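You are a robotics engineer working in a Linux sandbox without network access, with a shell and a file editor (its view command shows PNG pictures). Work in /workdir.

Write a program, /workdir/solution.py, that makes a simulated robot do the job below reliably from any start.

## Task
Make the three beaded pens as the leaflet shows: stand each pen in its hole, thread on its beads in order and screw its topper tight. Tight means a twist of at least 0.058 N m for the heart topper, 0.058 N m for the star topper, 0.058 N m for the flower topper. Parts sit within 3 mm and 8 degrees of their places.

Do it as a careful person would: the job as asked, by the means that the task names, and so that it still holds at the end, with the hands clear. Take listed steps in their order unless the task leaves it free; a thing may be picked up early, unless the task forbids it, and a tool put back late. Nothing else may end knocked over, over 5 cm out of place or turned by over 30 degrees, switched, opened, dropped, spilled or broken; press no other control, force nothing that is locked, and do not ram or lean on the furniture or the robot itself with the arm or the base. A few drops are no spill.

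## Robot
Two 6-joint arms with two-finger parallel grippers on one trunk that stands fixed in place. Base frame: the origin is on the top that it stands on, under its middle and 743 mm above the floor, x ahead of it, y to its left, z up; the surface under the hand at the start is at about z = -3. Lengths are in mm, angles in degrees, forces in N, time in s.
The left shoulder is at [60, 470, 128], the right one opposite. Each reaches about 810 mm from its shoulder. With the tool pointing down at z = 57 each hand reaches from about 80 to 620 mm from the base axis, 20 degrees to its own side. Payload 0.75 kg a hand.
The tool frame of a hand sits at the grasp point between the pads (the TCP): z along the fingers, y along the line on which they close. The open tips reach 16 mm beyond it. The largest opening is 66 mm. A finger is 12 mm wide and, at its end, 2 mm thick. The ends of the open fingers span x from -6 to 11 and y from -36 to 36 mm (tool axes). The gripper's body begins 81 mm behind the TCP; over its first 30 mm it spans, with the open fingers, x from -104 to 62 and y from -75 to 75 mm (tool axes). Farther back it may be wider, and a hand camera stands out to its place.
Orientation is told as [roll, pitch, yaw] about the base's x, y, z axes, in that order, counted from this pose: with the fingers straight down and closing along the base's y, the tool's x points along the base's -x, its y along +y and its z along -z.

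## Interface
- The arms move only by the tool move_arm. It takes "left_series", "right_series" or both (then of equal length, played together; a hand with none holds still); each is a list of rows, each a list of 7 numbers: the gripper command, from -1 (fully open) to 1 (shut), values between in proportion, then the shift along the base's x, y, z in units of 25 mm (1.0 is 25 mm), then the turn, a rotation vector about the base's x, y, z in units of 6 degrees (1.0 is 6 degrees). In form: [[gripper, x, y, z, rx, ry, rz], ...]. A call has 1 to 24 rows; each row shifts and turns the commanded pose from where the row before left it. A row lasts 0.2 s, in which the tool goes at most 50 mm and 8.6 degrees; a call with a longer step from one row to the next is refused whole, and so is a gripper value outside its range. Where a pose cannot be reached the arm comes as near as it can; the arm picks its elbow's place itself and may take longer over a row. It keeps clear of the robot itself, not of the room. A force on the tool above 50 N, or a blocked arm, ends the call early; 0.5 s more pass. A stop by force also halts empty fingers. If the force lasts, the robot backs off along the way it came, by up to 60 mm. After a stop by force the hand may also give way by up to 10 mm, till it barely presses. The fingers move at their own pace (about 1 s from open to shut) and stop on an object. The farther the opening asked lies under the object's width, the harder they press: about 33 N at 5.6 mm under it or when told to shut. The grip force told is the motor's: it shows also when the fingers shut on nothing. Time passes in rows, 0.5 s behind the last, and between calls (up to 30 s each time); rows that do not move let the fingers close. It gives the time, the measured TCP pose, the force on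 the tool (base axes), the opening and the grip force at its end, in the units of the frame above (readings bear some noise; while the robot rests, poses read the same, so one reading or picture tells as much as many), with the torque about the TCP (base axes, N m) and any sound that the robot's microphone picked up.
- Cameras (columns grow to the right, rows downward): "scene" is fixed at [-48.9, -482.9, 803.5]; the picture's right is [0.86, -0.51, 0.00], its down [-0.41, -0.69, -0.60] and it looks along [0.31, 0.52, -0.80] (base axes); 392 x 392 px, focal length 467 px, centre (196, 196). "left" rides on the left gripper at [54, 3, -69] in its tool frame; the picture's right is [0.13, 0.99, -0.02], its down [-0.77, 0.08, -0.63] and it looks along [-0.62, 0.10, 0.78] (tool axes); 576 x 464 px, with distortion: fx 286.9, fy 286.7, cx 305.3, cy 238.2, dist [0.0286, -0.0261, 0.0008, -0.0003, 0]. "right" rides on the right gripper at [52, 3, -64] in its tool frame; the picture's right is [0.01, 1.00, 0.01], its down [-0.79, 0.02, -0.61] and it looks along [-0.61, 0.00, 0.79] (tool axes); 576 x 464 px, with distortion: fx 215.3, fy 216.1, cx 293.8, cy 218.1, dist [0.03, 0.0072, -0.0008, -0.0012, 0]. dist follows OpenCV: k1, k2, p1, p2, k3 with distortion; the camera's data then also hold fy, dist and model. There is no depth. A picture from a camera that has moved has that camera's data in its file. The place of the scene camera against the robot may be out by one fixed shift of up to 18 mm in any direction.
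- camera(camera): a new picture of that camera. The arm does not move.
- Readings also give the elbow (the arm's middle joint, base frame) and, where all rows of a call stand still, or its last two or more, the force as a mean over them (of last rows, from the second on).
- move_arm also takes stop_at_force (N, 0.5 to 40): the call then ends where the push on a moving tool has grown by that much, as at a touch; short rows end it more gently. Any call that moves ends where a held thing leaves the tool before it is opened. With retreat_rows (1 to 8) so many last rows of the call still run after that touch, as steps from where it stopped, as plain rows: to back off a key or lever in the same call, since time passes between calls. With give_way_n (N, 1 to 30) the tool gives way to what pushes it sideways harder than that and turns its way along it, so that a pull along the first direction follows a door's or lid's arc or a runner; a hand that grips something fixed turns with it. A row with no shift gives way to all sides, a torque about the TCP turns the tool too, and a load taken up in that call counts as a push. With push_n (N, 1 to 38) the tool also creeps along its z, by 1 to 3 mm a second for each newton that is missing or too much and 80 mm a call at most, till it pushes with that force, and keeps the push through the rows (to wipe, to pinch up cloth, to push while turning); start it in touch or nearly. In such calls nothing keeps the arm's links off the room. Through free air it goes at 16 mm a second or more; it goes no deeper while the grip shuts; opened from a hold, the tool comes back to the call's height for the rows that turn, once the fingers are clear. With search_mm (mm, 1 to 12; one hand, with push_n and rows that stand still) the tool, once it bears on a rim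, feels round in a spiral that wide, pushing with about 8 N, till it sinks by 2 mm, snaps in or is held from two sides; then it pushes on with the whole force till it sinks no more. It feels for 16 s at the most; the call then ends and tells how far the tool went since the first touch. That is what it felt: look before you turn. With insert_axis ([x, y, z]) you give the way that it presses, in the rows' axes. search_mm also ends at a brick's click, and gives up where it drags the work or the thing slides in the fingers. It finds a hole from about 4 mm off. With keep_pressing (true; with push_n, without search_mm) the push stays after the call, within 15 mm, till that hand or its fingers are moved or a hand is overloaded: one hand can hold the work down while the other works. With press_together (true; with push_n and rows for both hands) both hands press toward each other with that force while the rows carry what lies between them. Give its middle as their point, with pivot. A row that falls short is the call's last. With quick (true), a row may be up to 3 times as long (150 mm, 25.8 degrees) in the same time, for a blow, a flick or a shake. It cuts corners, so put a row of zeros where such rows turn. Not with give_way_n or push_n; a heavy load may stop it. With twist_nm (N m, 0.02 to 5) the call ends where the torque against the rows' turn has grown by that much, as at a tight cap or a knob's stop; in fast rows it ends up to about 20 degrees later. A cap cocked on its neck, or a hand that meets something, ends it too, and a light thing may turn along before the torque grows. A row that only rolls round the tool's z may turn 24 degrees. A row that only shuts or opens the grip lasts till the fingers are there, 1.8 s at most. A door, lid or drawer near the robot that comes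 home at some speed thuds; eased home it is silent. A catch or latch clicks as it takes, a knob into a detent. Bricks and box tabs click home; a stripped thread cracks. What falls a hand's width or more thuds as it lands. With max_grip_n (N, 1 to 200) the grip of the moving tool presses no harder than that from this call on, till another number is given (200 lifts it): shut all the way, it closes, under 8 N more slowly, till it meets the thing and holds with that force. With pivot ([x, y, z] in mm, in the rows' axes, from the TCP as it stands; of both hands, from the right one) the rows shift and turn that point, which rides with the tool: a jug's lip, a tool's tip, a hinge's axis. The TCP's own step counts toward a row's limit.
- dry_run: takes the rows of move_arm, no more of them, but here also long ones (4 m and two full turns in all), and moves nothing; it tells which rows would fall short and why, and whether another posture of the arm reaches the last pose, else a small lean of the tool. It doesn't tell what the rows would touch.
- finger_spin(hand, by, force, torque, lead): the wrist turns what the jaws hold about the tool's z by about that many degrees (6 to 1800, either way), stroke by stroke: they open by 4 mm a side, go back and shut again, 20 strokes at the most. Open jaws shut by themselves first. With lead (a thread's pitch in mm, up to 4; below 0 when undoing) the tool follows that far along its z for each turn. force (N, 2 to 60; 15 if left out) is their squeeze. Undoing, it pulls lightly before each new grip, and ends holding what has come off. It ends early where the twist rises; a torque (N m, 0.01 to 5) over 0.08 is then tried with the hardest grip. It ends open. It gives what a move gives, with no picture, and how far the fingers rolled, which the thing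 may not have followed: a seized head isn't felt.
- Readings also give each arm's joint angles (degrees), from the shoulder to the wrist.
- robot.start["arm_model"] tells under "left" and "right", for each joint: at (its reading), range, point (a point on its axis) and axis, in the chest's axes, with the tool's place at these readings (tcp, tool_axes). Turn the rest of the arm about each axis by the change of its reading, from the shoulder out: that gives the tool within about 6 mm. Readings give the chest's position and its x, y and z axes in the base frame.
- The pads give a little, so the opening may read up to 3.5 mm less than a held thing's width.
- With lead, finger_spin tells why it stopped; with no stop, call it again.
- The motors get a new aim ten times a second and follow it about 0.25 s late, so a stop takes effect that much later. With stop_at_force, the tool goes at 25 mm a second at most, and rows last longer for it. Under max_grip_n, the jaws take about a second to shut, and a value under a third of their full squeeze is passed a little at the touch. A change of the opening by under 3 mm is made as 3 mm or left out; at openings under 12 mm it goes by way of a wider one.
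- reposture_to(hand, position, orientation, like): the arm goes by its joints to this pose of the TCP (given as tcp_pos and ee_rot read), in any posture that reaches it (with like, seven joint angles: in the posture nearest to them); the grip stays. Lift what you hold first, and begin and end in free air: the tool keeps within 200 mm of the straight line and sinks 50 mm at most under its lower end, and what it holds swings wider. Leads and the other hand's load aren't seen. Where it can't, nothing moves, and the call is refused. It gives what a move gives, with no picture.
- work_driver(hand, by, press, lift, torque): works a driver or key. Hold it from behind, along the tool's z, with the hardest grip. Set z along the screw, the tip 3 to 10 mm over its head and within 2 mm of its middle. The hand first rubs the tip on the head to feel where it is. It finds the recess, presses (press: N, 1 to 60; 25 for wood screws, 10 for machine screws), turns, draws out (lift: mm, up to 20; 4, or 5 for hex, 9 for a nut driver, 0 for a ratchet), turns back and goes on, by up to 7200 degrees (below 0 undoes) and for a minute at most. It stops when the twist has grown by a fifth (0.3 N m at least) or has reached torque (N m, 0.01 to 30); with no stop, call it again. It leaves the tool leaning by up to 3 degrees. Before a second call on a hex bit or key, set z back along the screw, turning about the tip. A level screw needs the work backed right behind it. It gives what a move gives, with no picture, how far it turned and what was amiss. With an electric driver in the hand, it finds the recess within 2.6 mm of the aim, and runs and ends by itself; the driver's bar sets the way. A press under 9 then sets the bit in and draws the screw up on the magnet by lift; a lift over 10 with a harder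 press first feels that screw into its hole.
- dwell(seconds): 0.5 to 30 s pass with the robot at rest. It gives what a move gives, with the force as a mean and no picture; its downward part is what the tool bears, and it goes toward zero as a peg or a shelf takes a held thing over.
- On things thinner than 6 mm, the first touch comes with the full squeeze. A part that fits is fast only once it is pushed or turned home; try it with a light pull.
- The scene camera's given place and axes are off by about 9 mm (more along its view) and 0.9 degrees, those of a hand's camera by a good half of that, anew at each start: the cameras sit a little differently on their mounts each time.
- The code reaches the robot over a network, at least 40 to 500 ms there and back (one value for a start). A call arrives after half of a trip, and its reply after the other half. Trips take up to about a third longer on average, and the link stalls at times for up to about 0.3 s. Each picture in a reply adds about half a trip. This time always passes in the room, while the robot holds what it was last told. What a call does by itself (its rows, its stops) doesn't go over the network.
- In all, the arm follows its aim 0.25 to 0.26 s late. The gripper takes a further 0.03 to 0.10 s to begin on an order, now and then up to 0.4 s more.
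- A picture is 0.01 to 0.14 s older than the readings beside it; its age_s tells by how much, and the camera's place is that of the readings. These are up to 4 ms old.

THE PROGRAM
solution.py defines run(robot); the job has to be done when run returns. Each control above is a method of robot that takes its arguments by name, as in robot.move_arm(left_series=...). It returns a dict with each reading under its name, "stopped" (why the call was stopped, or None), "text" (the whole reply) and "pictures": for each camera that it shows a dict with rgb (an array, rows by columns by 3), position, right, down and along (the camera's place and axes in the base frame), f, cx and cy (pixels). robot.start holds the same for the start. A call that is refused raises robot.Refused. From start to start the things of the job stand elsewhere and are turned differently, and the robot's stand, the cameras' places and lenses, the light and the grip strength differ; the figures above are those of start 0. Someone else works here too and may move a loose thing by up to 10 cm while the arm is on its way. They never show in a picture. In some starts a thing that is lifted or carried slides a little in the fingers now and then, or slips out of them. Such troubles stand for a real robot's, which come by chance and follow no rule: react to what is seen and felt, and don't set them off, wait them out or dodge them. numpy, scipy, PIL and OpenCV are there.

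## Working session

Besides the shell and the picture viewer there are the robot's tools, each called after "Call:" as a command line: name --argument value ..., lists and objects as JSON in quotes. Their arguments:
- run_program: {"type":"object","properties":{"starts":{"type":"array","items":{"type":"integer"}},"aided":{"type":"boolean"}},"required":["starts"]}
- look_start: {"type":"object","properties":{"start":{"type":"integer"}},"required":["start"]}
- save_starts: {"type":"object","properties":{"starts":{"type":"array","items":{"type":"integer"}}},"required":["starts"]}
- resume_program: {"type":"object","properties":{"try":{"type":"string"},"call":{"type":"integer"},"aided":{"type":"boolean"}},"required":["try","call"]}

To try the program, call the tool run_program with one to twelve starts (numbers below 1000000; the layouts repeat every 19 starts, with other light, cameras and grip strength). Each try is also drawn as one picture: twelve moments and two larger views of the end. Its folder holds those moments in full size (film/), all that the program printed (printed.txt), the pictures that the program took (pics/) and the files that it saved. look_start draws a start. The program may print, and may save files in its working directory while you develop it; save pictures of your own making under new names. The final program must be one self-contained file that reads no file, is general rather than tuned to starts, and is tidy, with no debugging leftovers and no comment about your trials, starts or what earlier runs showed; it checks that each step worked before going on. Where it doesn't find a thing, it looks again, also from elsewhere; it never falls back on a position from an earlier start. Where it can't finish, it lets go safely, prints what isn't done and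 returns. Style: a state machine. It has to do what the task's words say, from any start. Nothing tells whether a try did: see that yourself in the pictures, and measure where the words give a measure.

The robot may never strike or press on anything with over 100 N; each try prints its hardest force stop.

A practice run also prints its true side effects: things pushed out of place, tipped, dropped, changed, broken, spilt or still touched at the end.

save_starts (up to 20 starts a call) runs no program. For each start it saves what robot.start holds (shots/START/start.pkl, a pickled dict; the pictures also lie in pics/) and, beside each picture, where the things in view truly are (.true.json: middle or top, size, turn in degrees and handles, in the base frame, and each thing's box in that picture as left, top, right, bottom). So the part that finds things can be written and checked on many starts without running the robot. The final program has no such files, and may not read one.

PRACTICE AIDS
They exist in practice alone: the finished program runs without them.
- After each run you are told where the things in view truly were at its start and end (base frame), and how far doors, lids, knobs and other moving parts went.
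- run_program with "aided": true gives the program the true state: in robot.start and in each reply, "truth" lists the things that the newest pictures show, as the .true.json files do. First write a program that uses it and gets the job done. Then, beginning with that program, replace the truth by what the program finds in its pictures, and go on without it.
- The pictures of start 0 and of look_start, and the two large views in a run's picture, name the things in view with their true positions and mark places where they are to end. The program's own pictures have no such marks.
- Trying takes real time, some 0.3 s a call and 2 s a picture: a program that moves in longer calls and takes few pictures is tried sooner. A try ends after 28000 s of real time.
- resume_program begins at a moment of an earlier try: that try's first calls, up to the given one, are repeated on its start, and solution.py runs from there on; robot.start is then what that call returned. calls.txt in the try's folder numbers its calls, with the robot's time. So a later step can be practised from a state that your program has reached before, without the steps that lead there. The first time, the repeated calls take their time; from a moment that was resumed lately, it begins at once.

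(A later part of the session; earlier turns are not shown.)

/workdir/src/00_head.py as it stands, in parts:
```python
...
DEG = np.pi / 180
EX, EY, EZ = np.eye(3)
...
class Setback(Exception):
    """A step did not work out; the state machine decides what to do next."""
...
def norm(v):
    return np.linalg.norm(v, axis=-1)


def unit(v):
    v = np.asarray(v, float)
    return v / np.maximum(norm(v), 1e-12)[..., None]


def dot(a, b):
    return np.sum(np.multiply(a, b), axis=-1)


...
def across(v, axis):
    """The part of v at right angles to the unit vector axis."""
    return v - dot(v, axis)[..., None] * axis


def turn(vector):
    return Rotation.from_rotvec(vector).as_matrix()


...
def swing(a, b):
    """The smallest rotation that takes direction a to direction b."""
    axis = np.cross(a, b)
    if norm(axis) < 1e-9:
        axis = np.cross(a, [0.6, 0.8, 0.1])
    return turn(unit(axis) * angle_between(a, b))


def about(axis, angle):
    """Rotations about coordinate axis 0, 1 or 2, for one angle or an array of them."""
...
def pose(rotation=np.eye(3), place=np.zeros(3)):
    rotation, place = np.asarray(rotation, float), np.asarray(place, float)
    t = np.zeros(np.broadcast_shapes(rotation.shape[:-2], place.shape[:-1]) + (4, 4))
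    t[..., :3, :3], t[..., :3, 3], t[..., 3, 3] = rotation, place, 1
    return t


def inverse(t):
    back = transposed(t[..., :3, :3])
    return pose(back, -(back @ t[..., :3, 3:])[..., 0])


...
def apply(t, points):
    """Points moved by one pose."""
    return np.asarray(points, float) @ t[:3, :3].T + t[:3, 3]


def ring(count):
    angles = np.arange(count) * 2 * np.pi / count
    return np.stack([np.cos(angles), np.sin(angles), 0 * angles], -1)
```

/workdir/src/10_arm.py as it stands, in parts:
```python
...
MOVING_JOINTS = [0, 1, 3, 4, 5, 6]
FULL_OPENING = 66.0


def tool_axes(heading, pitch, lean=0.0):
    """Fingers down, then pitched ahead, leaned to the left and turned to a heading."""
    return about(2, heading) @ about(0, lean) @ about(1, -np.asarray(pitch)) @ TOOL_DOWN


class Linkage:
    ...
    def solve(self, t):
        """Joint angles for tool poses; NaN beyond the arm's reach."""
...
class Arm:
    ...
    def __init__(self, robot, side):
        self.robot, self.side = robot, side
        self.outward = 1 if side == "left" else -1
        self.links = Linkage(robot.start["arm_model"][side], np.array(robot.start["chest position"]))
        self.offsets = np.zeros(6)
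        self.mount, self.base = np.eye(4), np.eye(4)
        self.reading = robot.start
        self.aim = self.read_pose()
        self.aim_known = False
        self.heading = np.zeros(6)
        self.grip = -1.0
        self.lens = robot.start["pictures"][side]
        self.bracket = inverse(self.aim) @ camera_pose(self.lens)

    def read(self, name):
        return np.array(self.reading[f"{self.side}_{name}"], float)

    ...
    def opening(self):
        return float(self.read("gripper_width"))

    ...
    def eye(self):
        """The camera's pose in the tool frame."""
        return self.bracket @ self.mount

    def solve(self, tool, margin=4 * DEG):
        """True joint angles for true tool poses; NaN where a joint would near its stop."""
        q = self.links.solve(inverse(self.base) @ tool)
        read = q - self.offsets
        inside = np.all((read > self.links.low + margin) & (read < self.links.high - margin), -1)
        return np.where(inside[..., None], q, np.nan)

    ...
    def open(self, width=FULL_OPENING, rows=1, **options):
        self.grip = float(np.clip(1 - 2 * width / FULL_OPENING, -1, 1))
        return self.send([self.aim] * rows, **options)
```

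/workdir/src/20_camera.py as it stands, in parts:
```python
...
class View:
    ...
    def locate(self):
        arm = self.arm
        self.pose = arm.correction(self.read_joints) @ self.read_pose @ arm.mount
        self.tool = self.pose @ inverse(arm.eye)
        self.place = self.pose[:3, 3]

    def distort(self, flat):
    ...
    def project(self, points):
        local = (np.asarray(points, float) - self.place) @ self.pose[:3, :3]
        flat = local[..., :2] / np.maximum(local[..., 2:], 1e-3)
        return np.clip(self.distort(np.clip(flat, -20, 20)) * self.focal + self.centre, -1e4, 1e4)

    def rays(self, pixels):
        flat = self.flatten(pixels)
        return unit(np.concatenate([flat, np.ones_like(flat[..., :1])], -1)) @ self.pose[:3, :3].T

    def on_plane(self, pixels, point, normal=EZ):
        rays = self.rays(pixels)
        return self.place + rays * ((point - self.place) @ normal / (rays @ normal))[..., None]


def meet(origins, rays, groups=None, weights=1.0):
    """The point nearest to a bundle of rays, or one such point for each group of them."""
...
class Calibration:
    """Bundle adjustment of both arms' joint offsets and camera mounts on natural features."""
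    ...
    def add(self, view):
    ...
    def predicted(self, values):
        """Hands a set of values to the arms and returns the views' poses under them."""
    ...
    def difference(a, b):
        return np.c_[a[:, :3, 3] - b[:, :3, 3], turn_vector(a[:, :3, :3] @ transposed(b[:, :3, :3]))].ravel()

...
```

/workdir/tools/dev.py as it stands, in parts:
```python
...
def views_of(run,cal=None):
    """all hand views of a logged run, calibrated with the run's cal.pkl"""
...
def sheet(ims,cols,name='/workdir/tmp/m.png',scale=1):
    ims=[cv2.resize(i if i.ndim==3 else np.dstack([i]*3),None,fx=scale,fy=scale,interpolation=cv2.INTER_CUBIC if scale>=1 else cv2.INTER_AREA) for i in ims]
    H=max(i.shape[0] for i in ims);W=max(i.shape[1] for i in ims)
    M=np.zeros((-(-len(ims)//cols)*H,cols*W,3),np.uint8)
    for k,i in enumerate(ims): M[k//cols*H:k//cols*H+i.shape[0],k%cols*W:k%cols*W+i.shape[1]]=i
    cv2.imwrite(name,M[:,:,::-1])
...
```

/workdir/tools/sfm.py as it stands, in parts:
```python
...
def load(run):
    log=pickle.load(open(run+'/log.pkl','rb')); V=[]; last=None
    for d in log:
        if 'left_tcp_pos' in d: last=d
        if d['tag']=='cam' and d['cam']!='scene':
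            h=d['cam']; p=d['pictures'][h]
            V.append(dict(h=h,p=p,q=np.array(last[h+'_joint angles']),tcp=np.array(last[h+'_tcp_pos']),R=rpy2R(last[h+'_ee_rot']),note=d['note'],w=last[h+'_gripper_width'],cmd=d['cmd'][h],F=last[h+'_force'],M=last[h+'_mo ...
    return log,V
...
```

View /workdir/tmp/m.png

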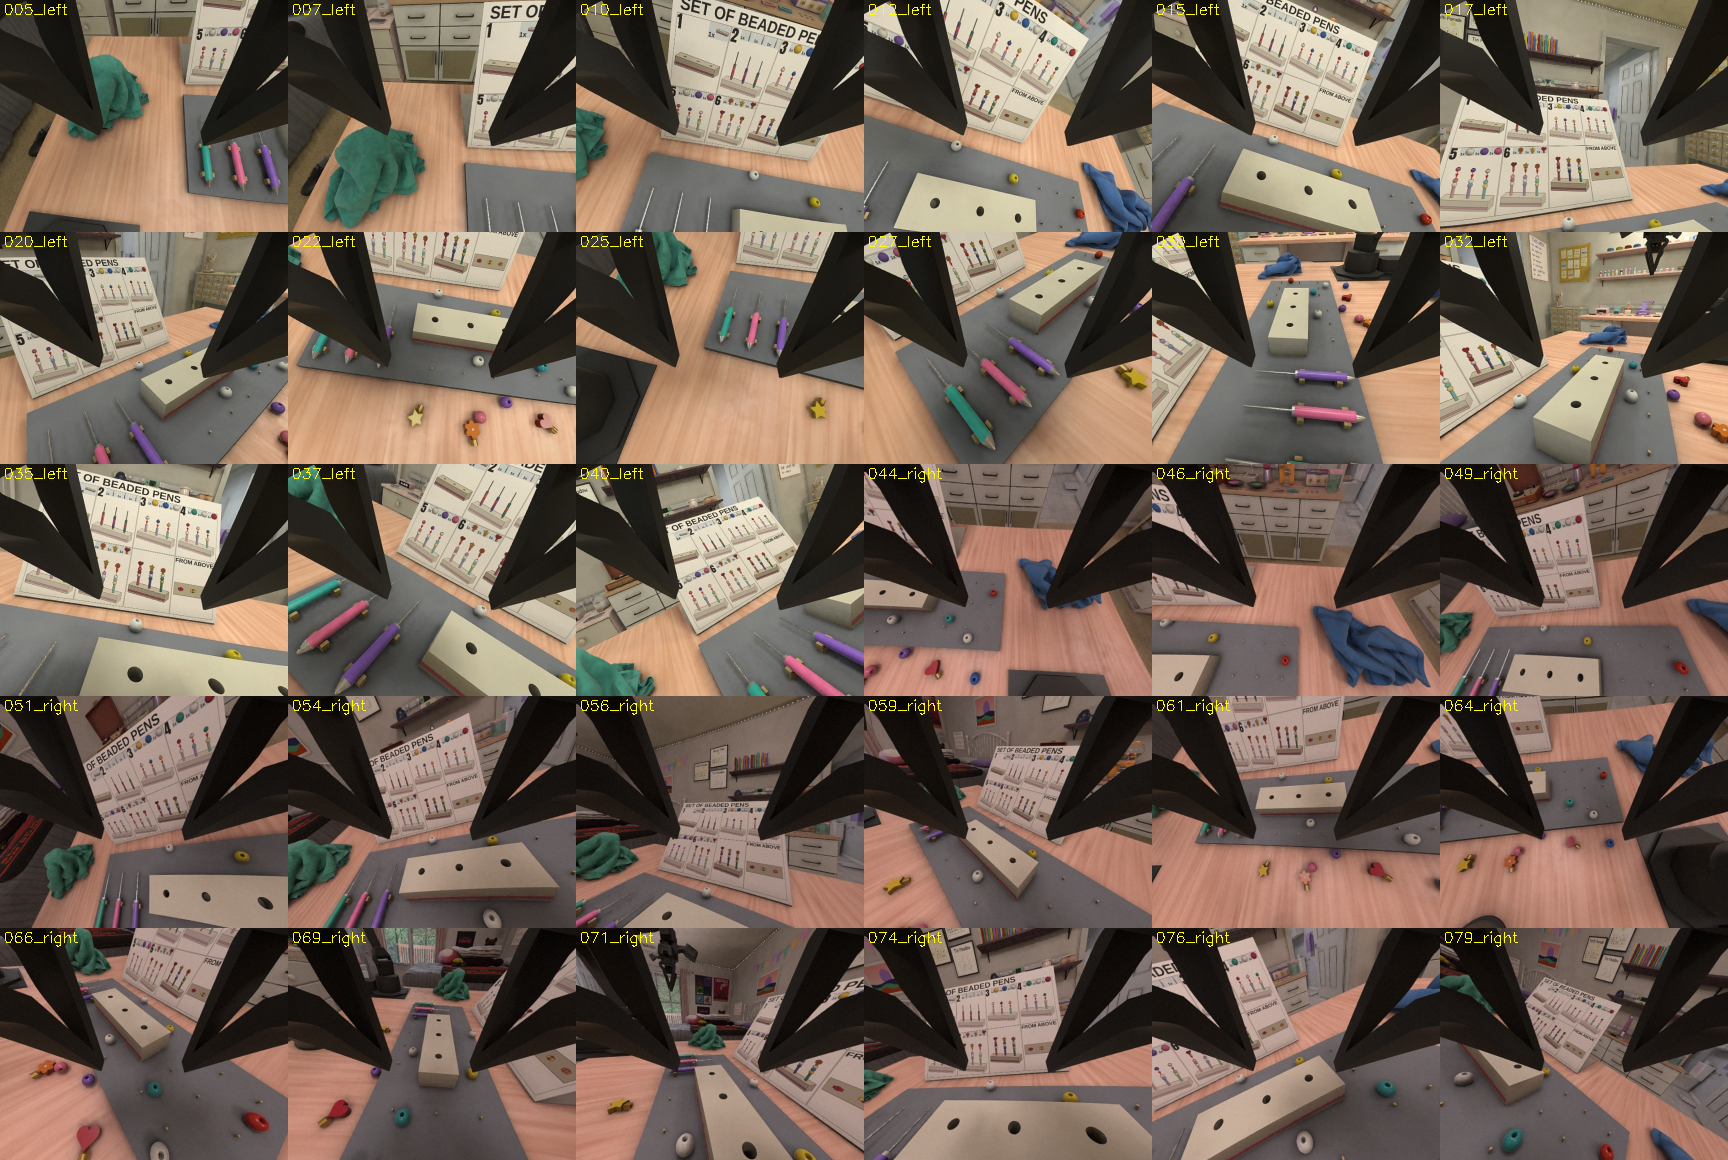

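```bash
cd /workdir && python3 - <<'E'
import re
s=open('src/20_camera.py').read()
s=s.replace('''    def on_plane(self, pixels, point, normal=EZ):''','''    def clear_of_fingers(self, margin):
        """Mask of the pixels that lie more than margin from the hand's own fingers."""
        mask = np.ones(self.rgb.shape[:2], np.uint8)
        for side in (1, -1):
            corners = (FINGER + EY * self.opening / 2) * [1, side, 1]
            outline = cv2.convexHull(self.project(apply(self.tool, corners)).round().astype(np.int32))
            cv2.fillConvexPoly(mask, outline, 0)
            cv2.polylines(mask, [outline], True, 0, 2 * margin + 1)
        return mask > 0

    def on_plane(self, pixels, point, normal=EZ):''')
open('src/20_camera.py','w').write(s)
s=open('src/10_arm.py').read()
s=s.replace('''FULL_OPENING = 66.0
''','''FULL_OPENING = 66.0
FINGER_TIP = 16.3
# Sections of a finger: z, least and most x, inner and outer y beyond half the opening.
FINGER_SECTIONS = np.array([[FINGER_TIP, -2, 8, 0, 2], [0, -8.5, 11.5, 0.5, 10], [-35, -23, 20, 3, 25],
                            [-55, -30, 31, 5, 29], [-68, -30, 31, 5, 29]])
FINGER = np.array([[x, y, row[0]] for row in FINGER_SECTIONS for x in row[1:3] for y in row[3:]])
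''')
open('src/10_arm.py','w').write(s)
E
cat > tmp/a.py <<'E'
exec(open('/workdir/tools/dev.py').read())
def rd(k): return '/workdir/runs/%s_start%d'%('010' if k<10 else '011',k)
ims=[]
for k in (0,3,7,12):
    log,arms,V=views_of(rd(k))
    for v in (V[7],V[22]):
        m=v.clear_of_fingers(0); im=v.rgb.copy()
        cs,_=cv2.findContours((~m).astype(np.uint8),cv2.RETR_EXTERNAL,cv2.CHAIN_APPROX_NONE)
        cv2.drawContours(im,cs,-1,(0,255,0),1); ims.append(im)
sheet(ims,4,scale=.8)
E
python3 tmp/a.py
```

```text
(no output)
```

View /workdir/tmp/m.png

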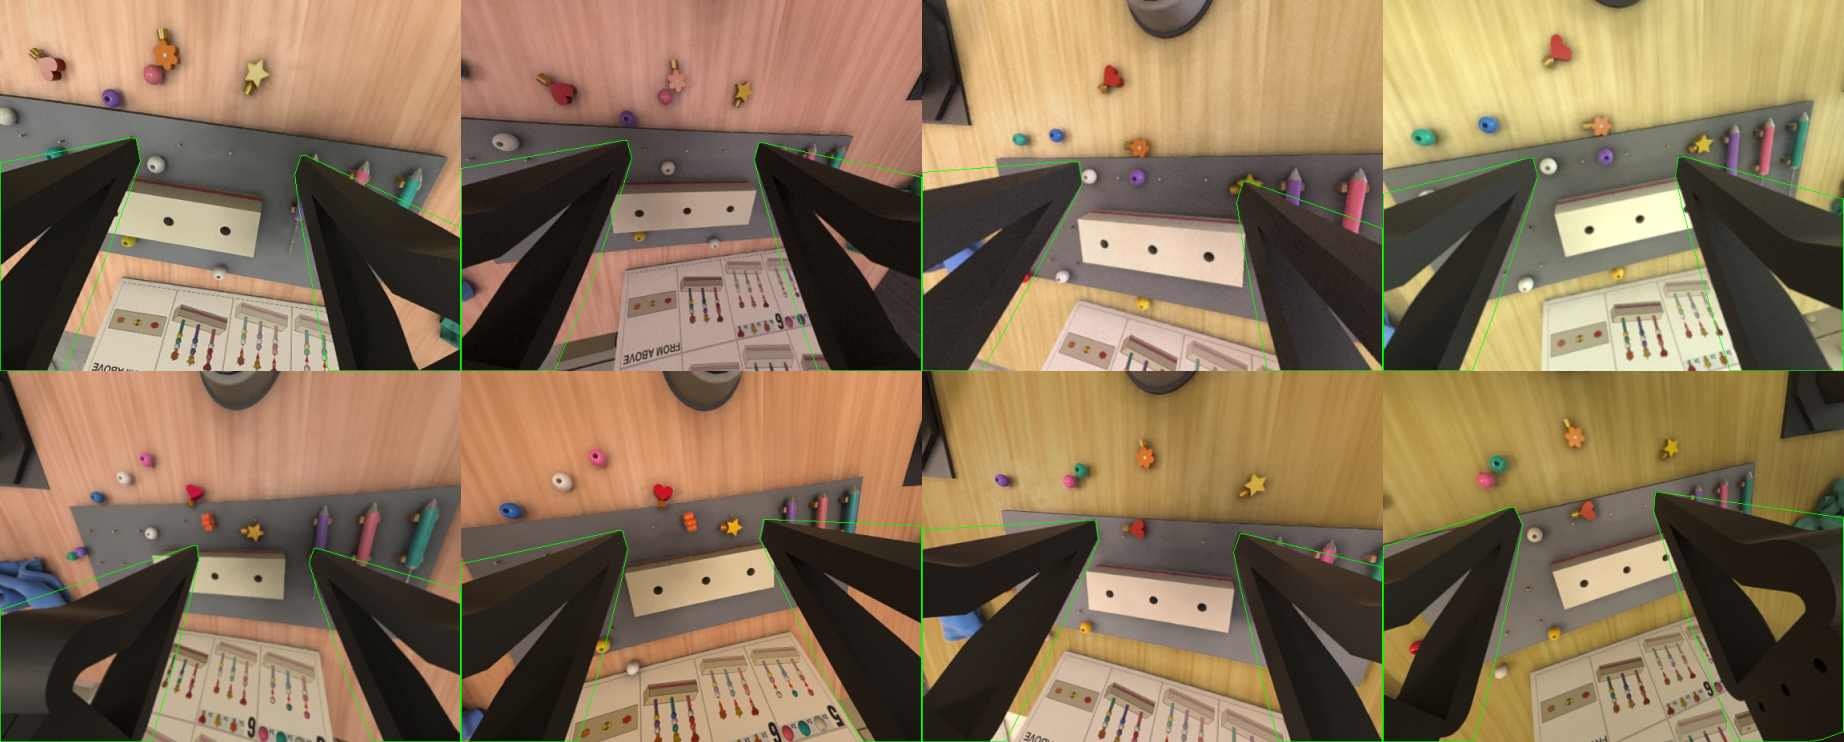

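```bash
cd /workdir && cat >> tools/dev.py <<'E'
def rd(k): return '/workdir/runs/%s_start%d'%('010' if k<10 else '011',k)
def all_truth(log):
    out=[]
    for n,kw,d,note in log:
        for t in d.get('truth') or []:
            if not any(o['name']==t['name'] and norm(np.subtract(o['centre'],t['centre']))<4 for o in out): out.append(t)
    return out
E
cat > tmp/a.py <<'E'
exec(open('/workdir/tools/dev.py').read())
def dark_spots(view):
    grey=cv2.GaussianBlur(view.rgb.max(2),(0,0),0.8)
    around=cv2.morphologyEx(grey,cv2.MORPH_CLOSE,np.ones((31,31),np.uint8))
    n,labels,stats,centres=cv2.connectedComponentsWithStats((grey<0.5*around).astype(np.uint8))
    free=view.clear_of_fingers(4)
    out=[]
    for i in range(1,n):
        x,y,w,h,a=stats[i]
        if a<8 or a>900 or not free[int(centres[i][1]),int(centres[i][0])]: continue
        ray=view.rays(centres[i])
        if ray[2]>-0.4: continue
        ys,xs=np.nonzero(labels[y:y+h,x:x+w]==i)
        P=view.on_plane(np.c_[xs+x,ys+y],50*EZ)
        ev=4*np.sqrt(np.linalg.eigvalsh(np.cov(P[:,:2].T)).clip(0))
        if ev.min()>9 and ev.max()<16: out.append((view.place,unit(P.mean(0)-view.place),P.mean(0),view.arm.side))
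    return out
for k in range(19):
    log,arms,V=views_of(rd(k)); T=all_truth(log)
    S=sum([dark_spots(v) for v in V],[])
    P=np.array([s[2] for s in S]); O=np.array([s[0] for s in S]); R=np.array([s[1] for s in S]); side=np.array([s[3] for s in S])
    st=[t for t in T if t['name']=='pen stand'][0]
    left=np.ones(len(P),bool);H=[];txt=''
    for _ in range(4):
        near=(norm(P[:,None]-P)<10)&left&left[:,None]; i=near.sum(1).argmax(); g=near[i]; left&=~g
        if _<3:
            h=meet(O[g],R[g]);H.append(h)
            hl=meet(O[g&(side=='left')],R[g&(side=='left')]);hr=meet(O[g&(side=='right')],R[g&(side=='right')])
            if _==0: txt+=' LR %s rms %.2f'%(hl-hr,np.sqrt(np.median(norm(across(h-O[g],R[g]))**2)))
        txt+=' n%d'%g.sum()
    H=np.array(sorted(H,key=lambda h:-h[1]))
    print(k,len(T),H.mean(0)-[*st['centre'][:2],st['foot_top_z'][1]],'sp/len %.4f'%(norm(H[0]-H[2])/2/st['size'][0]),'dz %.2f'%(H[0,2]-H[2,2]),txt)
E
python3 tmp/a.py
```

```text
0 20 [4.55 0.18 1.04] sp/len 0.3236 dz 0.11  LR [0.06 0.34 0.3 ] rms 0.22 n19 n18 n14 n1
1 18 [-0.46 -0.9  -0.17] sp/len 0.3238 dz 0.05  LR [ 0.06 -0.11 -0.48] rms 0.22 n20 n18 n14 n2Traceback (most recent call last):
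  File "/workdir/tmp/a.py", line 28, in <module>
    hl=meet(O[g&(side=='left')],R[g&(side=='left')]);hr=meet(O[g&(side=='right')],R[g&(side=='right')])
  File "/workdir/src/20_camera.py", line 69, in meet
    a, b = np.zeros((index.max() + 1, 3, 3)), np.zeros((index.max() + 1, 3))
                     ~~~~~~~~~^^
    return umr_maximum(a, axis, None, out, keepdims, initial, where)
ValueError: zero-size array to reduction operation maximum which has no identity
```

```bash
cd /workdir && sed -i "s/            hl=meet/            if _==0: hl=meet/" tmp/a.py && python3 tmp/a.py
```

```text
0 20 [4.55 0.18 1.04] sp/len 0.3236 dz 0.11  LR [0.06 0.34 0.3 ] rms 0.22 n19 n18 n14 n1
1 18 [-0.46 -0.9  -0.17] sp/len 0.3238 dz 0.05  LR [ 0.06 -0.11 -0.48] rms 0.22 n20 n18 n14 n2
2 19 [-2.54  0.5   0.59] sp/len 0.3236 dz 0.70  LR [ 0.12 -0.52  0.41] rms 0.30 n7 n7 n5 n1
3 19 [2.89 0.7  2.3 ] sp/len 0.3246 dz -0.12  LR [-0.04  0.61 -0.17] rms 0.36 n18 n16 n12 n1
4 19 [ 2.98  1.76 -1.37] sp/len 0.3242 dz -0.02  LR [ 0.05 -0.17 -0.  ] rms 0.14 n15 n14 n10 n2
5 19 [ 2.62  2.2  -0.9 ] sp/len 0.3245 dz -0.12  LR [ 0.2   0.3  -0.43] rms 0.20 n19 n17 n17 n1
6 18 [ 3.41 -1.59  0.74] sp/len 0.3236 dz -0.05  LR [ 0.21  0.38 -0.22] rms 0.34 n19 n18 n17 n1
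7 19 [-2.76 -1.42 -0.84] sp/len 0.3248 dz -0.34  LR [ 0.02  0.13 -0.62] rms 0.30 n19 n18 n16 n1
8 18 [-0.93  2.35  1.11] sp/len 0.3242 dz -0.06  LR [-0.11  0.13  0.07] rms 0.17 n21 n20 n20 n1
9 19 [-1.26 -1.76 -3.02] sp/len 0.3241 dz -0.02  LR [ 0.2  -0.16 -0.56] rms 0.28 n20 n20 n17 n1
10 19 [-1.02  1.74 -2.63] sp/len 0.3235 dz -0.33  LR [ 1.24  0.13 -1.97] rms 0.22 n14 n12 n9 n2
11 18 [ 3.95 -4.25  1.39] sp/len 0.3235 dz 0.10  LR [ 0.08  0.23 -0.48] rms 0.23 n21 n19 n19 n2
12 19 [ 3.67  3.99 -0.62] sp/len 0.3238 dz -0.50  LR [ 0.12  0.22 -0.23] rms 0.16 n19 n18 n12 n1
13 17 [-3.52 -0.73  0.26] sp/len 0.3239 dz -0.10  LR [ 0.01 -0.05 -0.18] rms 0.17 n17 n15 n13 n2
14 20 [-4.07  0.95  0.07] sp/len 0.3245 dz 0.39  LR [-0.24  0.09  0.38] rms 0.20 n11 n10 n10 n1
15 20 [ 1.6  -1.46  1.17] sp/len 0.3245 dz -0.11  LR [-0.09  0.44  0.98] rms 0.36 n8 n8 n6 n1
16 19 [-0.18 -0.79 -1.57] sp/len 0.3237 dz -0.32  LR [-0.05  0.21 -0.63] rms 0.29 n17 n16 n15 n1
17 19 [ 1.38  1.97 -2.19] sp/len 0.3233 dz 0.11  LR [-0.04  0.62  0.31] rms 0.28 n17 n17 n11 n1
18 18 [ 2.49 -1.19  0.14] sp/len 0.3235 dz 0.02  LR [-0.08 -0.01  0.23] rms 0.20 n16 n15 n14 n1
```

```bash
cd /workdir && cat > tmp/a.py <<'E'
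exec(open('/workdir/tools/dev.py').read())
D={}
for k in range(19):
    log,arms,V=views_of(rd(k)); T=all_truth(log); D[k]=T
    st=[t for t in T if t['name']=='pen stand'][0]
    print(k,sum('bead' in t['name'] for t in T),st['centre'],st['size'][0],st['yaw'],[(t['name'],[int(x) for x in t['centre']],[int(x) for x in t['size']],int(t['yaw'])) for t in T if not any(w in t['name'] for w in('bead','pen','topper'))])
pickle.dump(D,open('tmp/truths.pkl','wb'))
E
python3 tmp/a.py | sed 's/\.0//g; s/, /,/g'
```

```text
Traceback (most recent call last):
  File "/workdir/tmp/a.py", line 6, in <module>
    print(k,sum('bead' in t['name'] for t in T),st['centre'],st['size'][0],st['yaw'],[(t['name'],[int(x) for x in t['centre']],[int(x) for x in t['size']],int(t['yaw'])) for t in T if not any(w in t['name'] for w in('bead','pen','topper'))])
                                                                                                                                                ~^^^^^^^^
KeyError: 'size'
```

```bash
cd /workdir && sed -i "s/for x in t\['size'\]\]/for x in t.get('size',[])]/; s/int(t\['yaw'\]))/int(t.get('yaw',0)))/; s/for x in t\['centre'\]\]/for x in t.get('centre',[])]/" tmp/a.py && python3 tmp/a.py | sed 's/\.0//g; s/, /,/g'
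```

```text
0 9 [331,-37,32] 223 -92 [('teal t-shirt',[429,469,33],[],0),('leaflet',[600,49,129],[418,192,264],-89),('blue towel',[392,-527,22],[],0)]
1 9 [311,-60,29] 200 -92 [('teal t-shirt',[407,447,32],[],0),('blue towel',[375,-550,22],[],0)]
2 9 [228,-42,31] 204 -94 [('teal t-shirt',[341,462,34],[],0),('blue towel',[274,-533,24],[],0),('leaflet',[487,-83,126],[403,185,254],-93)]
3 9 [313,6,29] 218 -86 [('teal t-shirt',[354,520,30],[],0),('leaflet',[570,50,125],[413,189,261],-89),('blue towel',[427,-475,20],[],0)]
4 9 [274,86,30] 199 -88 [('teal t-shirt',[335,599,34],[],0),('blue towel',[371,-398,24],[],0),('leaflet',[538,132,122],[390,179,246],-94)]
5 9 [350,69,25] 216 -85 [('teal t-shirt',[383,584,27],[],0),('blue towel',[472,-409,16],[],0)]
6 9 [333,22,26] 213 -88 [('teal t-shirt',[398,534,27],[],0),('blue towel',[426,-463,17],[],0)]
7 9 [281,-18,33] 211 -85 [('teal t-shirt',[319,497,35],[],0),('leaflet',[542,-27,129],[411,188,260],-86),('blue towel',[399,-497,24],[],0)]
8 9 [326,-14,30] 227 -89 [('teal t-shirt',[401,496,30],[],0),('blue towel',[410,-501,19],[],0)]
9 9 [317,29,25] 214 -89 [('blue towel',[409,-456,17],[],0),('leaflet',[589,57,117],[397,182,251],-91),('teal t-shirt',[383,541,27],[],0)]
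10 9 [351,34,29] 216 -92 [('blue towel',[417,-455,20],[],0),('teal t-shirt',[444,542,30],[],0)]
11 9 [349,-16,27] 207 -89 [('teal t-shirt',[415,496,30],[],0),('blue towel',[440,-501,19],[],0)]
12 9 [312,18,26] 204 -88 [('teal t-shirt',[378,530,29],[],0),('leaflet',[587,29,124],[411,189,260],-92),('blue towel',[405,-467,19],[],0)]
13 9 [331,-95,26] 197 -89 [('teal t-shirt',[398,417,30],[],0)]
14 9 [296,36,30] 202 -94 [('blue towel',[344,-456,23],[],0),('leaflet',[565,75,128],[413,189,261],-92),('teal t-shirt',[407,540,33],[],0)]
15 9 [271,-11,24] 205 -85 [('blue towel',[393,-490,17],[],0),('teal t-shirt',[305,504,27],[],0),('leaflet',[521,117,116],[395,181,249],-94)]
16 9 [305,-4,27] 206 -91 [('blue towel',[379,-492,20],[],0),('teal t-shirt',[389,506,30],[],0),('leaflet',[568,81,118],[389,178,245],-86)]
17 9 [288,-47,26] 218 -93 [('teal t-shirt',[396,458,27],[],0),('blue towel',[339,-538,17],[],0),('leaflet',[563,-121,122],[414,190,261],-93)]
18 9 [306,41,32] 218 -96 [('blue towel',[331,-452,23],[],0),('leaflet',[570,-99,125],[402,184,254],-99)]
```

```bash
cd /workdir && python3 - <<'E'
s=open('src/20_camera.py').read()
s=s.replace('''    def on_plane(self, pixels, point, normal=EZ):''','''    def shows(self, pixels):
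        """Whether pixels lie within the picture and off the fingers."""
        if self.clear is None:
            self.clear = np.pad(self.clear_of_fingers(3)[2:-2, 2:-2], 2)
        height, width = self.clear.shape
        spots = np.clip(np.round(pixels), 0, [width - 1, height - 1]).astype(int)
        return self.clear[spots[..., 1], spots[..., 0]]

    def colours(self, pixels):
        """White-balanced colours at pixels."""
        grid = np.asarray(pixels, np.float32).reshape(-1, np.shape(pixels)[-2], 2)
        seen = cv2.remap(self.rgb, grid, None, cv2.INTER_LINEAR, borderMode=cv2.BORDER_REPLICATE)
        return seen.reshape(np.shape(pixels)[:-1] + (3,)) * self.arm.gains

    def on_plane(self, pixels, point, normal=EZ):''')
s=s.replace('''        self.place = self.pose[:3, 3]
''','''        self.place, self.clear = self.pose[:3, 3], None
''')
open('src/20_camera.py','w').write(s)
s=open('src/10_arm.py').read()
s=s.replace('''        self.grip = -1.0
''','''        self.grip = -1.0
        self.gains = np.full(3, 1 / 200, np.float32)
''',1)
open('src/10_arm.py','w').write(s)
E
cat > src/30_fit.py <<'E'
# --------------------------------------------------------------------------- fitting shapes to pictures

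def edge_offsets(view, pixels, normals, reach, likeness=None):
    """Where along its normal each outline pixel finds an edge, and how clear that edge is."""
    steps = np.arange(-reach - 2, reach + 2.01, 0.5)
    line = pixels[:, None] + normals[:, None] * steps[:, None]
    colours = view.colours(line)
    inner = (colours[:, :-6] + 2 * colours[:, 1:-5] + 2 * colours[:, 2:-4]) / 5
    outer = (colours[:, 6:] + 2 * colours[:, 5:-1] + 2 * colours[:, 4:-2]) / 5
    change = inner - outer
    strength = norm(change - 0.5 * change.mean(-1, keepdims=True))
    offsets = steps[3:-3]
    score = strength * np.exp(-0.5 * (offsets / reach) ** 2)
    if likeness is not None:
        score = score * (0.15 + likeness(inner)) * (1.3 - likeness(outer))
    peak = (strength[:, 1:-1] >= strength[:, :-2]) & (strength[:, 1:-1] > strength[:, 2:])
    rows, best = np.arange(len(pixels)), (score[:, 1:-1] * peak).argmax(1) + 1
    before, top, after = (strength[rows, best + k] for k in (-1, 0, 1))
    between = np.clip((after - before) / np.maximum(4 * top - 2 * before - 2 * after, 1e-6), -0.5, 0.5)
    return offsets[best] + 0.5 * between, np.clip(top / 0.06 - 0.3, 0, 1) * peak.any(1)


class Fit:
    """Fits a shape's free values to the edges in some views.

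    outline(values, view) gives points on the shape's outline, the normals of the planes in which
    the camera sees them graze the shape, and which of them are in sight. The values start at zero
    and are expected within about spread.
    """

    def __init__(self, views, outline, spread, reaches=(5, 3, 2, 1.5), likeness=None):
        spread = np.asarray(spread, float)
        self.values, self.share, self.count, self.doubt = np.zeros(len(spread)), 0.0, 0, spread
        for reach in reaches:
            found = [self.measure(view, outline, spread, reach, likeness) for view in views]
            slopes, offsets, clear = (np.concatenate(part) for part in zip(*found))
            if len(offsets) < 6:
                return
            change = np.zeros(len(spread))
            for softness in np.geomspace(reach, max(0.25 * reach, 0.4), 5):
                weights = clear / (1 + ((offsets - slopes @ change) / softness) ** 2) ** 2
                system = slopes.T * weights @ slopes + np.eye(len(spread))
                change = np.linalg.solve(system, slopes.T * weights @ offsets - self.values / spread)
            self.values = self.values + change * spread
            agreeing = clear * (np.abs(offsets - slopes @ change) < 1.0)
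            self.share, self.count = agreeing.mean(), agreeing.sum()
            self.doubt = np.sqrt(np.diag(np.linalg.inv(system))) * spread

    def measure(self, view, outline, spread, reach, likeness):
        points, outward, seen = outline(self.values, view)
        seen = seen & view.shows(view.project(points))
        if not seen.any():
            return np.zeros((0, len(spread))), np.zeros(0), np.zeros(0)
        points, outward = points[seen], outward[seen]
        pixels = view.project(points)
        along = unit(view.project(points + 0.05 * unit(np.cross(outward, points - view.place))) - pixels)
        normals = unit(across(view.project(points + 0.05 * outward) - pixels, along))
        moved = [outline(self.values + step, view)[0][seen] for step in np.diag(spread) * 1e-3]
        slopes = dot(view.project(np.array(moved)) - pixels, normals).T / 1e-3
        offsets, clear = edge_offsets(view, pixels, normals, reach, likeness and (lambda c: likeness(c, seen)))
        return slopes, offsets, clear * view.shows(pixels + normals * offsets[:, None])


def rim_outline(points, tangents, outward, eye):
    """Sharp edges as an outline; outward only tells which side is the outer one."""
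    normals = unit(np.cross(tangents, points - eye))
    return points, normals * np.where(dot(normals, outward) < 0, -1, 1)[:, None]


def circle_outline(frame, radius, eye, count=20):
    spokes = ring(count) @ frame[:3, :3].T
    return rim_outline(frame[:3, 3] + radius * spokes, np.cross(frame[:3, 2], spokes), spokes, eye)


def rectangle_outline(frame, half, eye, count=16):
    """The outline of a rectangle in a frame's xy plane, and the level normals of its sides."""
    sides = np.repeat(ring(4), count, 0)
    tangents = np.cross(EZ, sides)
    spots = (sides + tangents * np.tile(np.linspace(-0.94, 0.94, count), 4)[:, None]) * [*half, 0]
    sides, tangents = sides @ frame[:3, :3].T, tangents @ frame[:3, :3].T
    return *rim_outline(apply(frame, spots), tangents, sides, eye), sides


def nudged(frame, values):
    """A frame shifted and turned in its own axes."""
    return frame @ pose(turn(values[3:6]), values[:3])


def joined(parts):
    return tuple(np.concatenate([np.broadcast_to(part[k], part[0].shape[:1] + shape) for part in parts])
                 for k, shape in enumerate([(3,), (3,), ()]))


def crosses_box(start, ends, low, high):
    """Whether the lines from start to ends pass through a box."""
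    with np.errstate(divide="ignore", invalid="ignore"):
        a, b = (low - start) / (ends - start), (high - start) / (ends - start)
    return np.maximum(np.minimum(a, b).max(-1), 0) < np.minimum(np.maximum(a, b).min(-1), 1)


E
cat > tmp/a.py <<'E'
exec(open('/workdir/tools/dev.py').read())
TT=pickle.load(open('tmp/truths.pkl','rb'))
res=[]
for k in range(0,19,2):
    log,arms,V=views_of(rd(k)); T=TT[k]
    st=[t for t in T if t['name']=='pen stand'][0]
    F=pose(about(2,(st['yaw']+90)*DEG),[*st['centre'][:2],st['foot_top_z'][1]]); s0=st['size'][0]/210
    def outline(v,view):
        f=nudged(F,v); s=s0+v[6]; eye=view.place; P=[]
        for y in(-68,0,68): P.append((*circle_outline(f@pose(place=[0,y*s,0]),(6.3+v[7])*s,eye),True))
        p,n,sd=rectangle_outline(f@pose(place=[v[16],v[17],0]),[(32+v[8])*s,(105+v[9])*s],eye);P.append((p,n,True))
        p,n,sd=rectangle_outline(f@pose(place=[v[16],v[17],-(42+v[10])*s]),[(32+v[8])*s,(105+v[9])*s],eye);P.append((p,n,dot(unit(eye-p),sd)>.2))
        p,n,sd=rectangle_outline(f@pose(place=[v[14],v[15],-(42+v[11])*s]),[(111+v[12])*s,(293+v[13])*s],eye)
        hid=crosses_box(apply(inverse(f),eye),apply(inverse(f),p),np.array([-34,-107,-42])*s,np.array([34,107,1])*s)
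        P.append((p,n,~hid&(dot(unit(eye-p),sd)<0)))
        return joined(P)
    t=time.time()
    f=Fit(V,outline,[5,5,5,.01,.01,.02,.02,1,2,2,2,2,15,30,3,3,1,1],(12,8,5,3,2,1.5))
    print(k,'s %.3f'%(s0+f.values[6]),f.values[3:5]/DEG,f.values[7:],'%.2f %d %.1fs'%(f.share,f.count,time.time()-t))
E
python3 tmp/a.py
```

```text
0 s 1.061 [-0.02 -0.1 ] [-0.1   0.04  0.07 -7.2   0.48 -1.   -2.93 -0.02  0.15 -0.   -0.  ] 0.94 2929 2.6s
2 s 0.969 [-0.03 -0.23] [-0.26  0.13  0.09 -0.56  0.41 -1.12 -3.06 -0.19  0.13 -0.13  0.09] 0.89 1539 2.5s
4 s 0.949 [-0.    0.25] [-0.14  0.03  0.12 -0.62  0.72 -0.84 -2.73  0.03  0.04 -0.01  0.02] 0.97 2527 2.3s
6 s 1.014 [ 0.03 -0.19] [-0.22  0.11  0.03 -0.6   0.32 -1.09 -3.47  0.01 -0.24  0.01 -0.1 ] 0.98 3772 2.3s
8 s 1.082 [-0.02 -0.25] [-0.25  0.08  0.14 -7.04  0.71 -0.93 -2.94  0.03  0.09  0.06  0.03] 0.93 3272 2.3s
10 s 1.025 [-0.03  0.08] [-0.48  0.41  0.45 -7.84  1.62 -0.62 -2.22 -0.21  0.11  0.09  0.01] 0.88 3384 2.4s
12 s 0.971 [-0.15 -0.08] [-0.21  0.06  0.06 -0.8   0.43 -1.15 -3.1  -0.14  0.03 -0.02 -0.02] 0.95 3039 2.4s
14 s 0.963 [-0.    0.03] [-0.24  0.09  0.21 -0.97  0.16 -1.27 -3.37 -0.02  0.3   0.01 -0.  ] 0.94 2232 2.3s
16 s 0.980 [-0.1  0.1] [-0.16  0.12  0.1  -0.63  0.4  -1.11 -3.16  0.05  0.24  0.    0.  ] 0.96 3266 2.3s
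18 s 1.037 [0.07 0.04] [-0.11  0.1   0.08 -0.73  0.21 -1.23 -3.18  0.34  0.03  0.1   0.01] 0.96 2924 2.4s
```

```bash
cd /workdir && cat > src/40_kit.py <<'E'
# --------------------------------------------------------------------------- the board and the stand

HOLE_PITCH, HOLE_RADIUS = 68.0, 6.2
STAND_HALF, STAND_HEIGHT = np.array([32.0, 105.0]), 42.0
BOARD_HALF, BOARD_HEIGHT = np.array([110.0, 290.0]), 12.0


def hole_rays(view):
    """Rays to the dark spots that have a hole's size at about the stand's height."""
    light = cv2.GaussianBlur(view.rgb.max(2), (0, 0), 0.8)
    around = cv2.morphologyEx(light, cv2.MORPH_CLOSE, np.ones((31, 31), np.uint8))
    _, labels, stats, centres = cv2.connectedComponentsWithStats((light < 0.5 * around).astype(np.uint8))
    likely = (stats[:, 4] > 8) & (stats[:, 4] < 900) & view.shows(centres) & (view.rays(centres)[:, 2] < -0.4)
    for label in np.flatnonzero(likely):
        spot = view.on_plane(np.argwhere(labels == label)[:, ::-1], 50 * EZ)
        widths = 4 * np.sqrt(np.abs(np.linalg.eigvalsh(np.cov(spot[:, :2].T))))
        if 8.5 < widths.min() and widths.max() < 16:
            yield view.place, unit(spot.mean(0) - view.place), spot.mean(0)


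class Kit:
    """Where the stand and its board are. The frame lies on the stand, at its middle hole."""

    def __init__(self, views):
        holes = self.find_holes(views)
        along = holes[0] - holes[2]
        self.frame = pose(about(2, np.arctan2(-along[0], along[1])), holes.mean(0))
        self.scale = norm(along) / 2 / HOLE_PITCH
        fit = Fit(views, self.outline, [2, 2, 2, 0.01, 0.01, 0.02, 0.01])
        if fit.share < 0.6:
            raise Setback("the stand does not match its pictures")
        self.frame, self.scale = nudged(self.frame, fit.values), self.scale + fit.values[6]

    @staticmethod
    def find_holes(views):
        found = [ray for view in views for ray in hole_rays(view)]
        if len(found) < 6:
            raise Setback("the stand's holes are not to be seen")
        origins, rays, spots = np.moveaxis(found, 1, 0)
        near, holes = norm(spots[:, None] - spots) < 12, []
        while near.sum(1).max() >= 2 and len(holes) < 8:
            group = near[near.sum(1).argmax()].copy()
            holes.append(meet(origins[group], rays[group]))
            near[group] = near[:, group] = False
        for three in itertools.combinations(holes, 3):
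            a, b, c = sorted(three, key=lambda hole: -hole[1])
            if norm(a + c - 2 * b) < 8 and abs(norm(a - c) / 2 / HOLE_PITCH - 1) < 0.15:
                return np.array([a, b, c])
        raise Setback("the stand's holes are not to be seen")

    def outline(self, values, view):
        frame, scale, eye = nudged(self.frame, values), self.scale + values[6], view.place
        parts = [(*circle_outline(frame @ pose(place=EY * k * HOLE_PITCH * scale), HOLE_RADIUS * scale, eye), True)
                 for k in (1, 0, -1)]
        parts.append((*rectangle_outline(frame, STAND_HALF * scale, eye)[:2], True))
        board = frame @ pose(place=-EZ * (STAND_HEIGHT + 0.4) * scale)
        points, outward, sides = rectangle_outline(board, BOARD_HALF * scale, eye)
        parts.append((points, outward, (dot(eye - points, sides) < 0) & ~self.hides(eye, points)))
        return joined(parts)

    def levelling(self):
        """The small turn about the stand that makes its top level."""
        pivot = pose(place=self.frame[:3, 3])
        return pivot @ pose(swing(self.frame[:3, 2], EZ)) @ inverse(pivot)

    @property
    def top(self):
        return self.frame[2, 3]

    @property
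    def board(self):
        return self.top - STAND_HEIGHT * self.scale

    @property
    def table(self):
        return self.board - BOARD_HEIGHT * self.scale

    def spot(self, local):
        return apply(self.frame, np.multiply(local, self.scale))

    def local(self, points):
        return apply(inverse(self.frame), points) / self.scale

    def hole(self, index):
        """The mouth of a hole, counted from the left."""
        return self.spot(EY * (1 - index) * HOLE_PITCH)

    def hides(self, eye, points, margin=2.0):
        half = STAND_HALF + margin
        return crosses_box(self.local(eye), self.local(points), np.r_[-half, -STAND_HEIGHT], np.r_[half, margin])

    def floor(self, points):
        """The height of the surface at the places of points."""
        flat = np.abs(self.local(points)[..., :2])
        return np.select([np.all(flat < STAND_HALF, -1), np.all(flat < BOARD_HALF, -1)],
                         [self.top, self.board], self.table)


E
cat > tools/prep.py <<'E'
"""kit + levelled views for the surveys -> tmp/sv_K.pkl"""
exec(open('/workdir/tools/dev.py').read())
TT=pickle.load(open('/workdir/tmp/truths.pkl','rb'))
for k in map(int,sys.argv[1:]):
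    log,arms,V=views_of(rd(k))
    for a in arms.values(): a.offsets=np.zeros(6);a.mount=np.eye(4);a.base=np.eye(4)
    t=time.time()
    c=Calibration(list(arms.values()))
    for v in V: v.locate();c.add(v)
    c.solve();t1=time.time()
    kit=Kit(V); L=kit.levelling()
    for a in arms.values(): a.base=L@a.base
    kit.frame=L@kit.frame; P=apply(L,c.points)
    near=(np.abs(P[:,2]-kit.table)<5)&(P[:,0]>60)&(P[:,0]<500)&(np.abs(P[:,1])<400)
    print(k,'s %.3f'%kit.scale,'obs',len(c.errors),'err %.2f'%np.median(c.errors),'tab',near.sum(),'%.2f'%(np.median(P[near,2])-kit.table),'sd',np.sqrt(np.diag(c.spread))[6:9],np.sqrt(np.diag(c.spread))[24:27],'chi',np.abs(c.values/c.PRIOR).max().round(1),'gap',np.std(c.difference(c.poses,c.predicted(c.values)).reshape(-1,6),0)*[1,1,1,57,57,57],'%.1f %.1f'%(t1-t,time.time()-t1),flush=True)
    for a in arms.values(): a.base=L@a.base
    pickle.dump({'start':log[0][2],**{h:(a.offsets,a.mount,a.base) for h,a in arms.items()},'kit':kit.__dict__,'points':P},open('/workdir/tmp/sv_%d.pkl'%k,'wb'))
E
cat >> tools/dev.py <<'E'
def survey(k):
    f='/workdir/tmp/sv_%d.pkl'%k; c=pickle.load(open(f,'rb')); log,arms,V=views_of(rd(k),f)
    kit=Kit.__new__(Kit);kit.__dict__.update(c['kit']); return arms,V,kit,c['points'],my_truth(all_truth(log),kit)
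def my_truth(T,kit):
    st=[t for t in T if t['name']=='pen stand'][0]; d=kit.frame[:3,3]-[*st['centre'][:2],(st['centre'][2]+21*kit.scale+st['foot_top_z'][1]+st['foot_top_z'][0]+42*kit.scale)/3]
    return [dict(t,centre=np.array(t['centre'])+d) for t in T if 'centre' in t]
E
export OMP_NUM_THREADS=1 OPENBLAS_NUM_THREADS=1; (python3 tools/prep.py 0 1 2 3 4 5 6 7 8 9 > tmp/p1.txt 2>&1 &  python3 tools/prep.py 10 11 12 13 14 15 16 17 18 > tmp/p2.txt 2>&1; wait); cat tmp/p1.txt tmp/p2.txt
```

```text
0 s 1.062 obs 4909 err 0.17 tab 13 1.44 sd [0.51 0.32 0.28] [0.5  0.32 0.32] chi 1.1 gap [0.02 0.02 0.02 0.01 0.01 0.01] 12.7 1.4
1 s 0.952 obs 5067 err 0.17 tab 27 0.54 sd [0.55 0.3  0.27] [0.61 0.27 0.31] chi 3.2 gap [0.03 0.02 0.02 0.01 0.02 0.01] 10.1 1.5
2 s 0.969 obs 5363 err 0.18 tab 7 0.51 sd [0.41 0.27 0.27] [0.42 0.24 0.22] chi 1.5 gap [0.04 0.03 0.02 0.02 0.02 0.02] 14.5 1.3
3 s 1.041 obs 5939 err 0.17 tab 16 0.82 sd [0.44 0.27 0.28] [0.51 0.28 0.3 ] chi 1.5 gap [0.04 0.03 0.03 0.01 0.02 0.02] 12.7 1.3
4 s 0.949 obs 3962 err 0.17 tab 52 0.33 sd [0.49 0.26 0.27] [0.51 0.31 0.34] chi 1.4 gap [0.02 0.03 0.02 0.01 0.02 0.02] 11.6 1.4
numpy/_core/fromnumeric.py:3860: RuntimeWarning: Mean of empty slice.
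  return _methods._mean(a, axis=axis, dtype=dtype,
numpy/_core/_methods.py:144: RuntimeWarning: invalid value encountered in scalar divide
  ret = ret.dtype.type(ret / rcount)
5 s 1.030 obs 5385 err 0.17 tab 0 nan sd [0.46 0.29 0.26] [0.49 0.29 0.31] chi 1.9 gap [0.03 0.03 0.03 0.02 0.02 0.02] 12.1 1.4
6 s 1.014 obs 4646 err 0.18 tab 20 1.00 sd [0.54 0.32 0.33] [0.54 0.32 0.33] chi 1.7 gap [0.02 0.03 0.02 0.02 0.02 0.01] 10.8 1.3
7 s 1.007 obs 5229 err 0.17 tab 20 0.42 sd [0.55 0.29 0.29] [0.43 0.3  0.29] chi 1.4 gap [0.03 0.02 0.03 0.02 0.02 0.02] 11.4 1.4
8 s 1.082 obs 5686 err 0.17 tab 16 1.21 sd [0.54 0.3  0.31] [0.53 0.3  0.29] chi 1.8 gap [0.03 0.02 0.02 0.02 0.02 0.02] 12.4 1.5
9 s 1.020 obs 4511 err 0.16 tab 16 0.37 sd [0.51 0.31 0.3 ] [0.49 0.34 0.32] chi 2.4 gap [0.02 0.03 0.02 0.02 0.01 0.02] 12.5 1.4
10 s 1.026 obs 3980 err 0.15 tab 7 0.87 sd [0.54 0.35 0.3 ] [0.56 0.35 0.32] chi 1.0 gap [0.03 0.02 0.02 0.01 0.02 0.02] 10.6 1.3
11 s 0.985 obs 5395 err 0.17 tab 17 0.60 sd [0.51 0.3  0.29] [0.44 0.32 0.27] chi 1.3 gap [0.03 0.03 0.03 0.02 0.02 0.01] 11.5 1.5
12 s 0.971 obs 5504 err 0.16 tab 12 0.14 sd [0.46 0.28 0.3 ] [0.5  0.29 0.3 ] chi 1.7 gap [0.03 0.02 0.02 0.02 0.02 0.02] 10.8 1.4
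13 s 0.939 obs 5219 err 0.17 tab 22 1.32 sd [0.49 0.3  0.3 ] [0.45 0.28 0.24] chi 1.4 gap [0.02 0.02 0.02 0.01 0.01 0.02] 11.3 1.4
14 s 0.964 obs 5579 err 0.18 tab 10 0.81 sd [0.49 0.32 0.29] [0.48 0.28 0.25] chi 0.9 gap [0.03 0.03 0.03 0.02 0.03 0.02] 11.5 1.2
15 s 0.977 obs 4808 err 0.17 tab 17 0.42 sd [0.5  0.28 0.25] [0.48 0.25 0.26] chi 1.9 gap [0.03 0.03 0.02 0.02 0.02 0.02] 10.2 1.3
16 s 0.979 obs 4346 err 0.16 tab 32 0.46 sd [0.52 0.26 0.26] [0.49 0.29 0.29] chi 1.5 gap [0.03 0.03 0.03 0.01 0.02 0.02] 10.4 1.3
17 s 1.036 obs 5398 err 0.18 tab 9 1.51 sd [0.57 0.27 0.3 ] [0.5  0.29 0.26] chi 2.3 gap [0.02 0.02 0.02 0.01 0.01 0.02] 12.4 1.4
18 s 1.038 obs 4769 err 0.17 tab 25 1.16 sd [0.52 0.36 0.37] [0.54 0.26 0.25] chi 1.3 gap [0.02 0.02 0.02 0.01 0.01 0.01] 11.6 1.7
```

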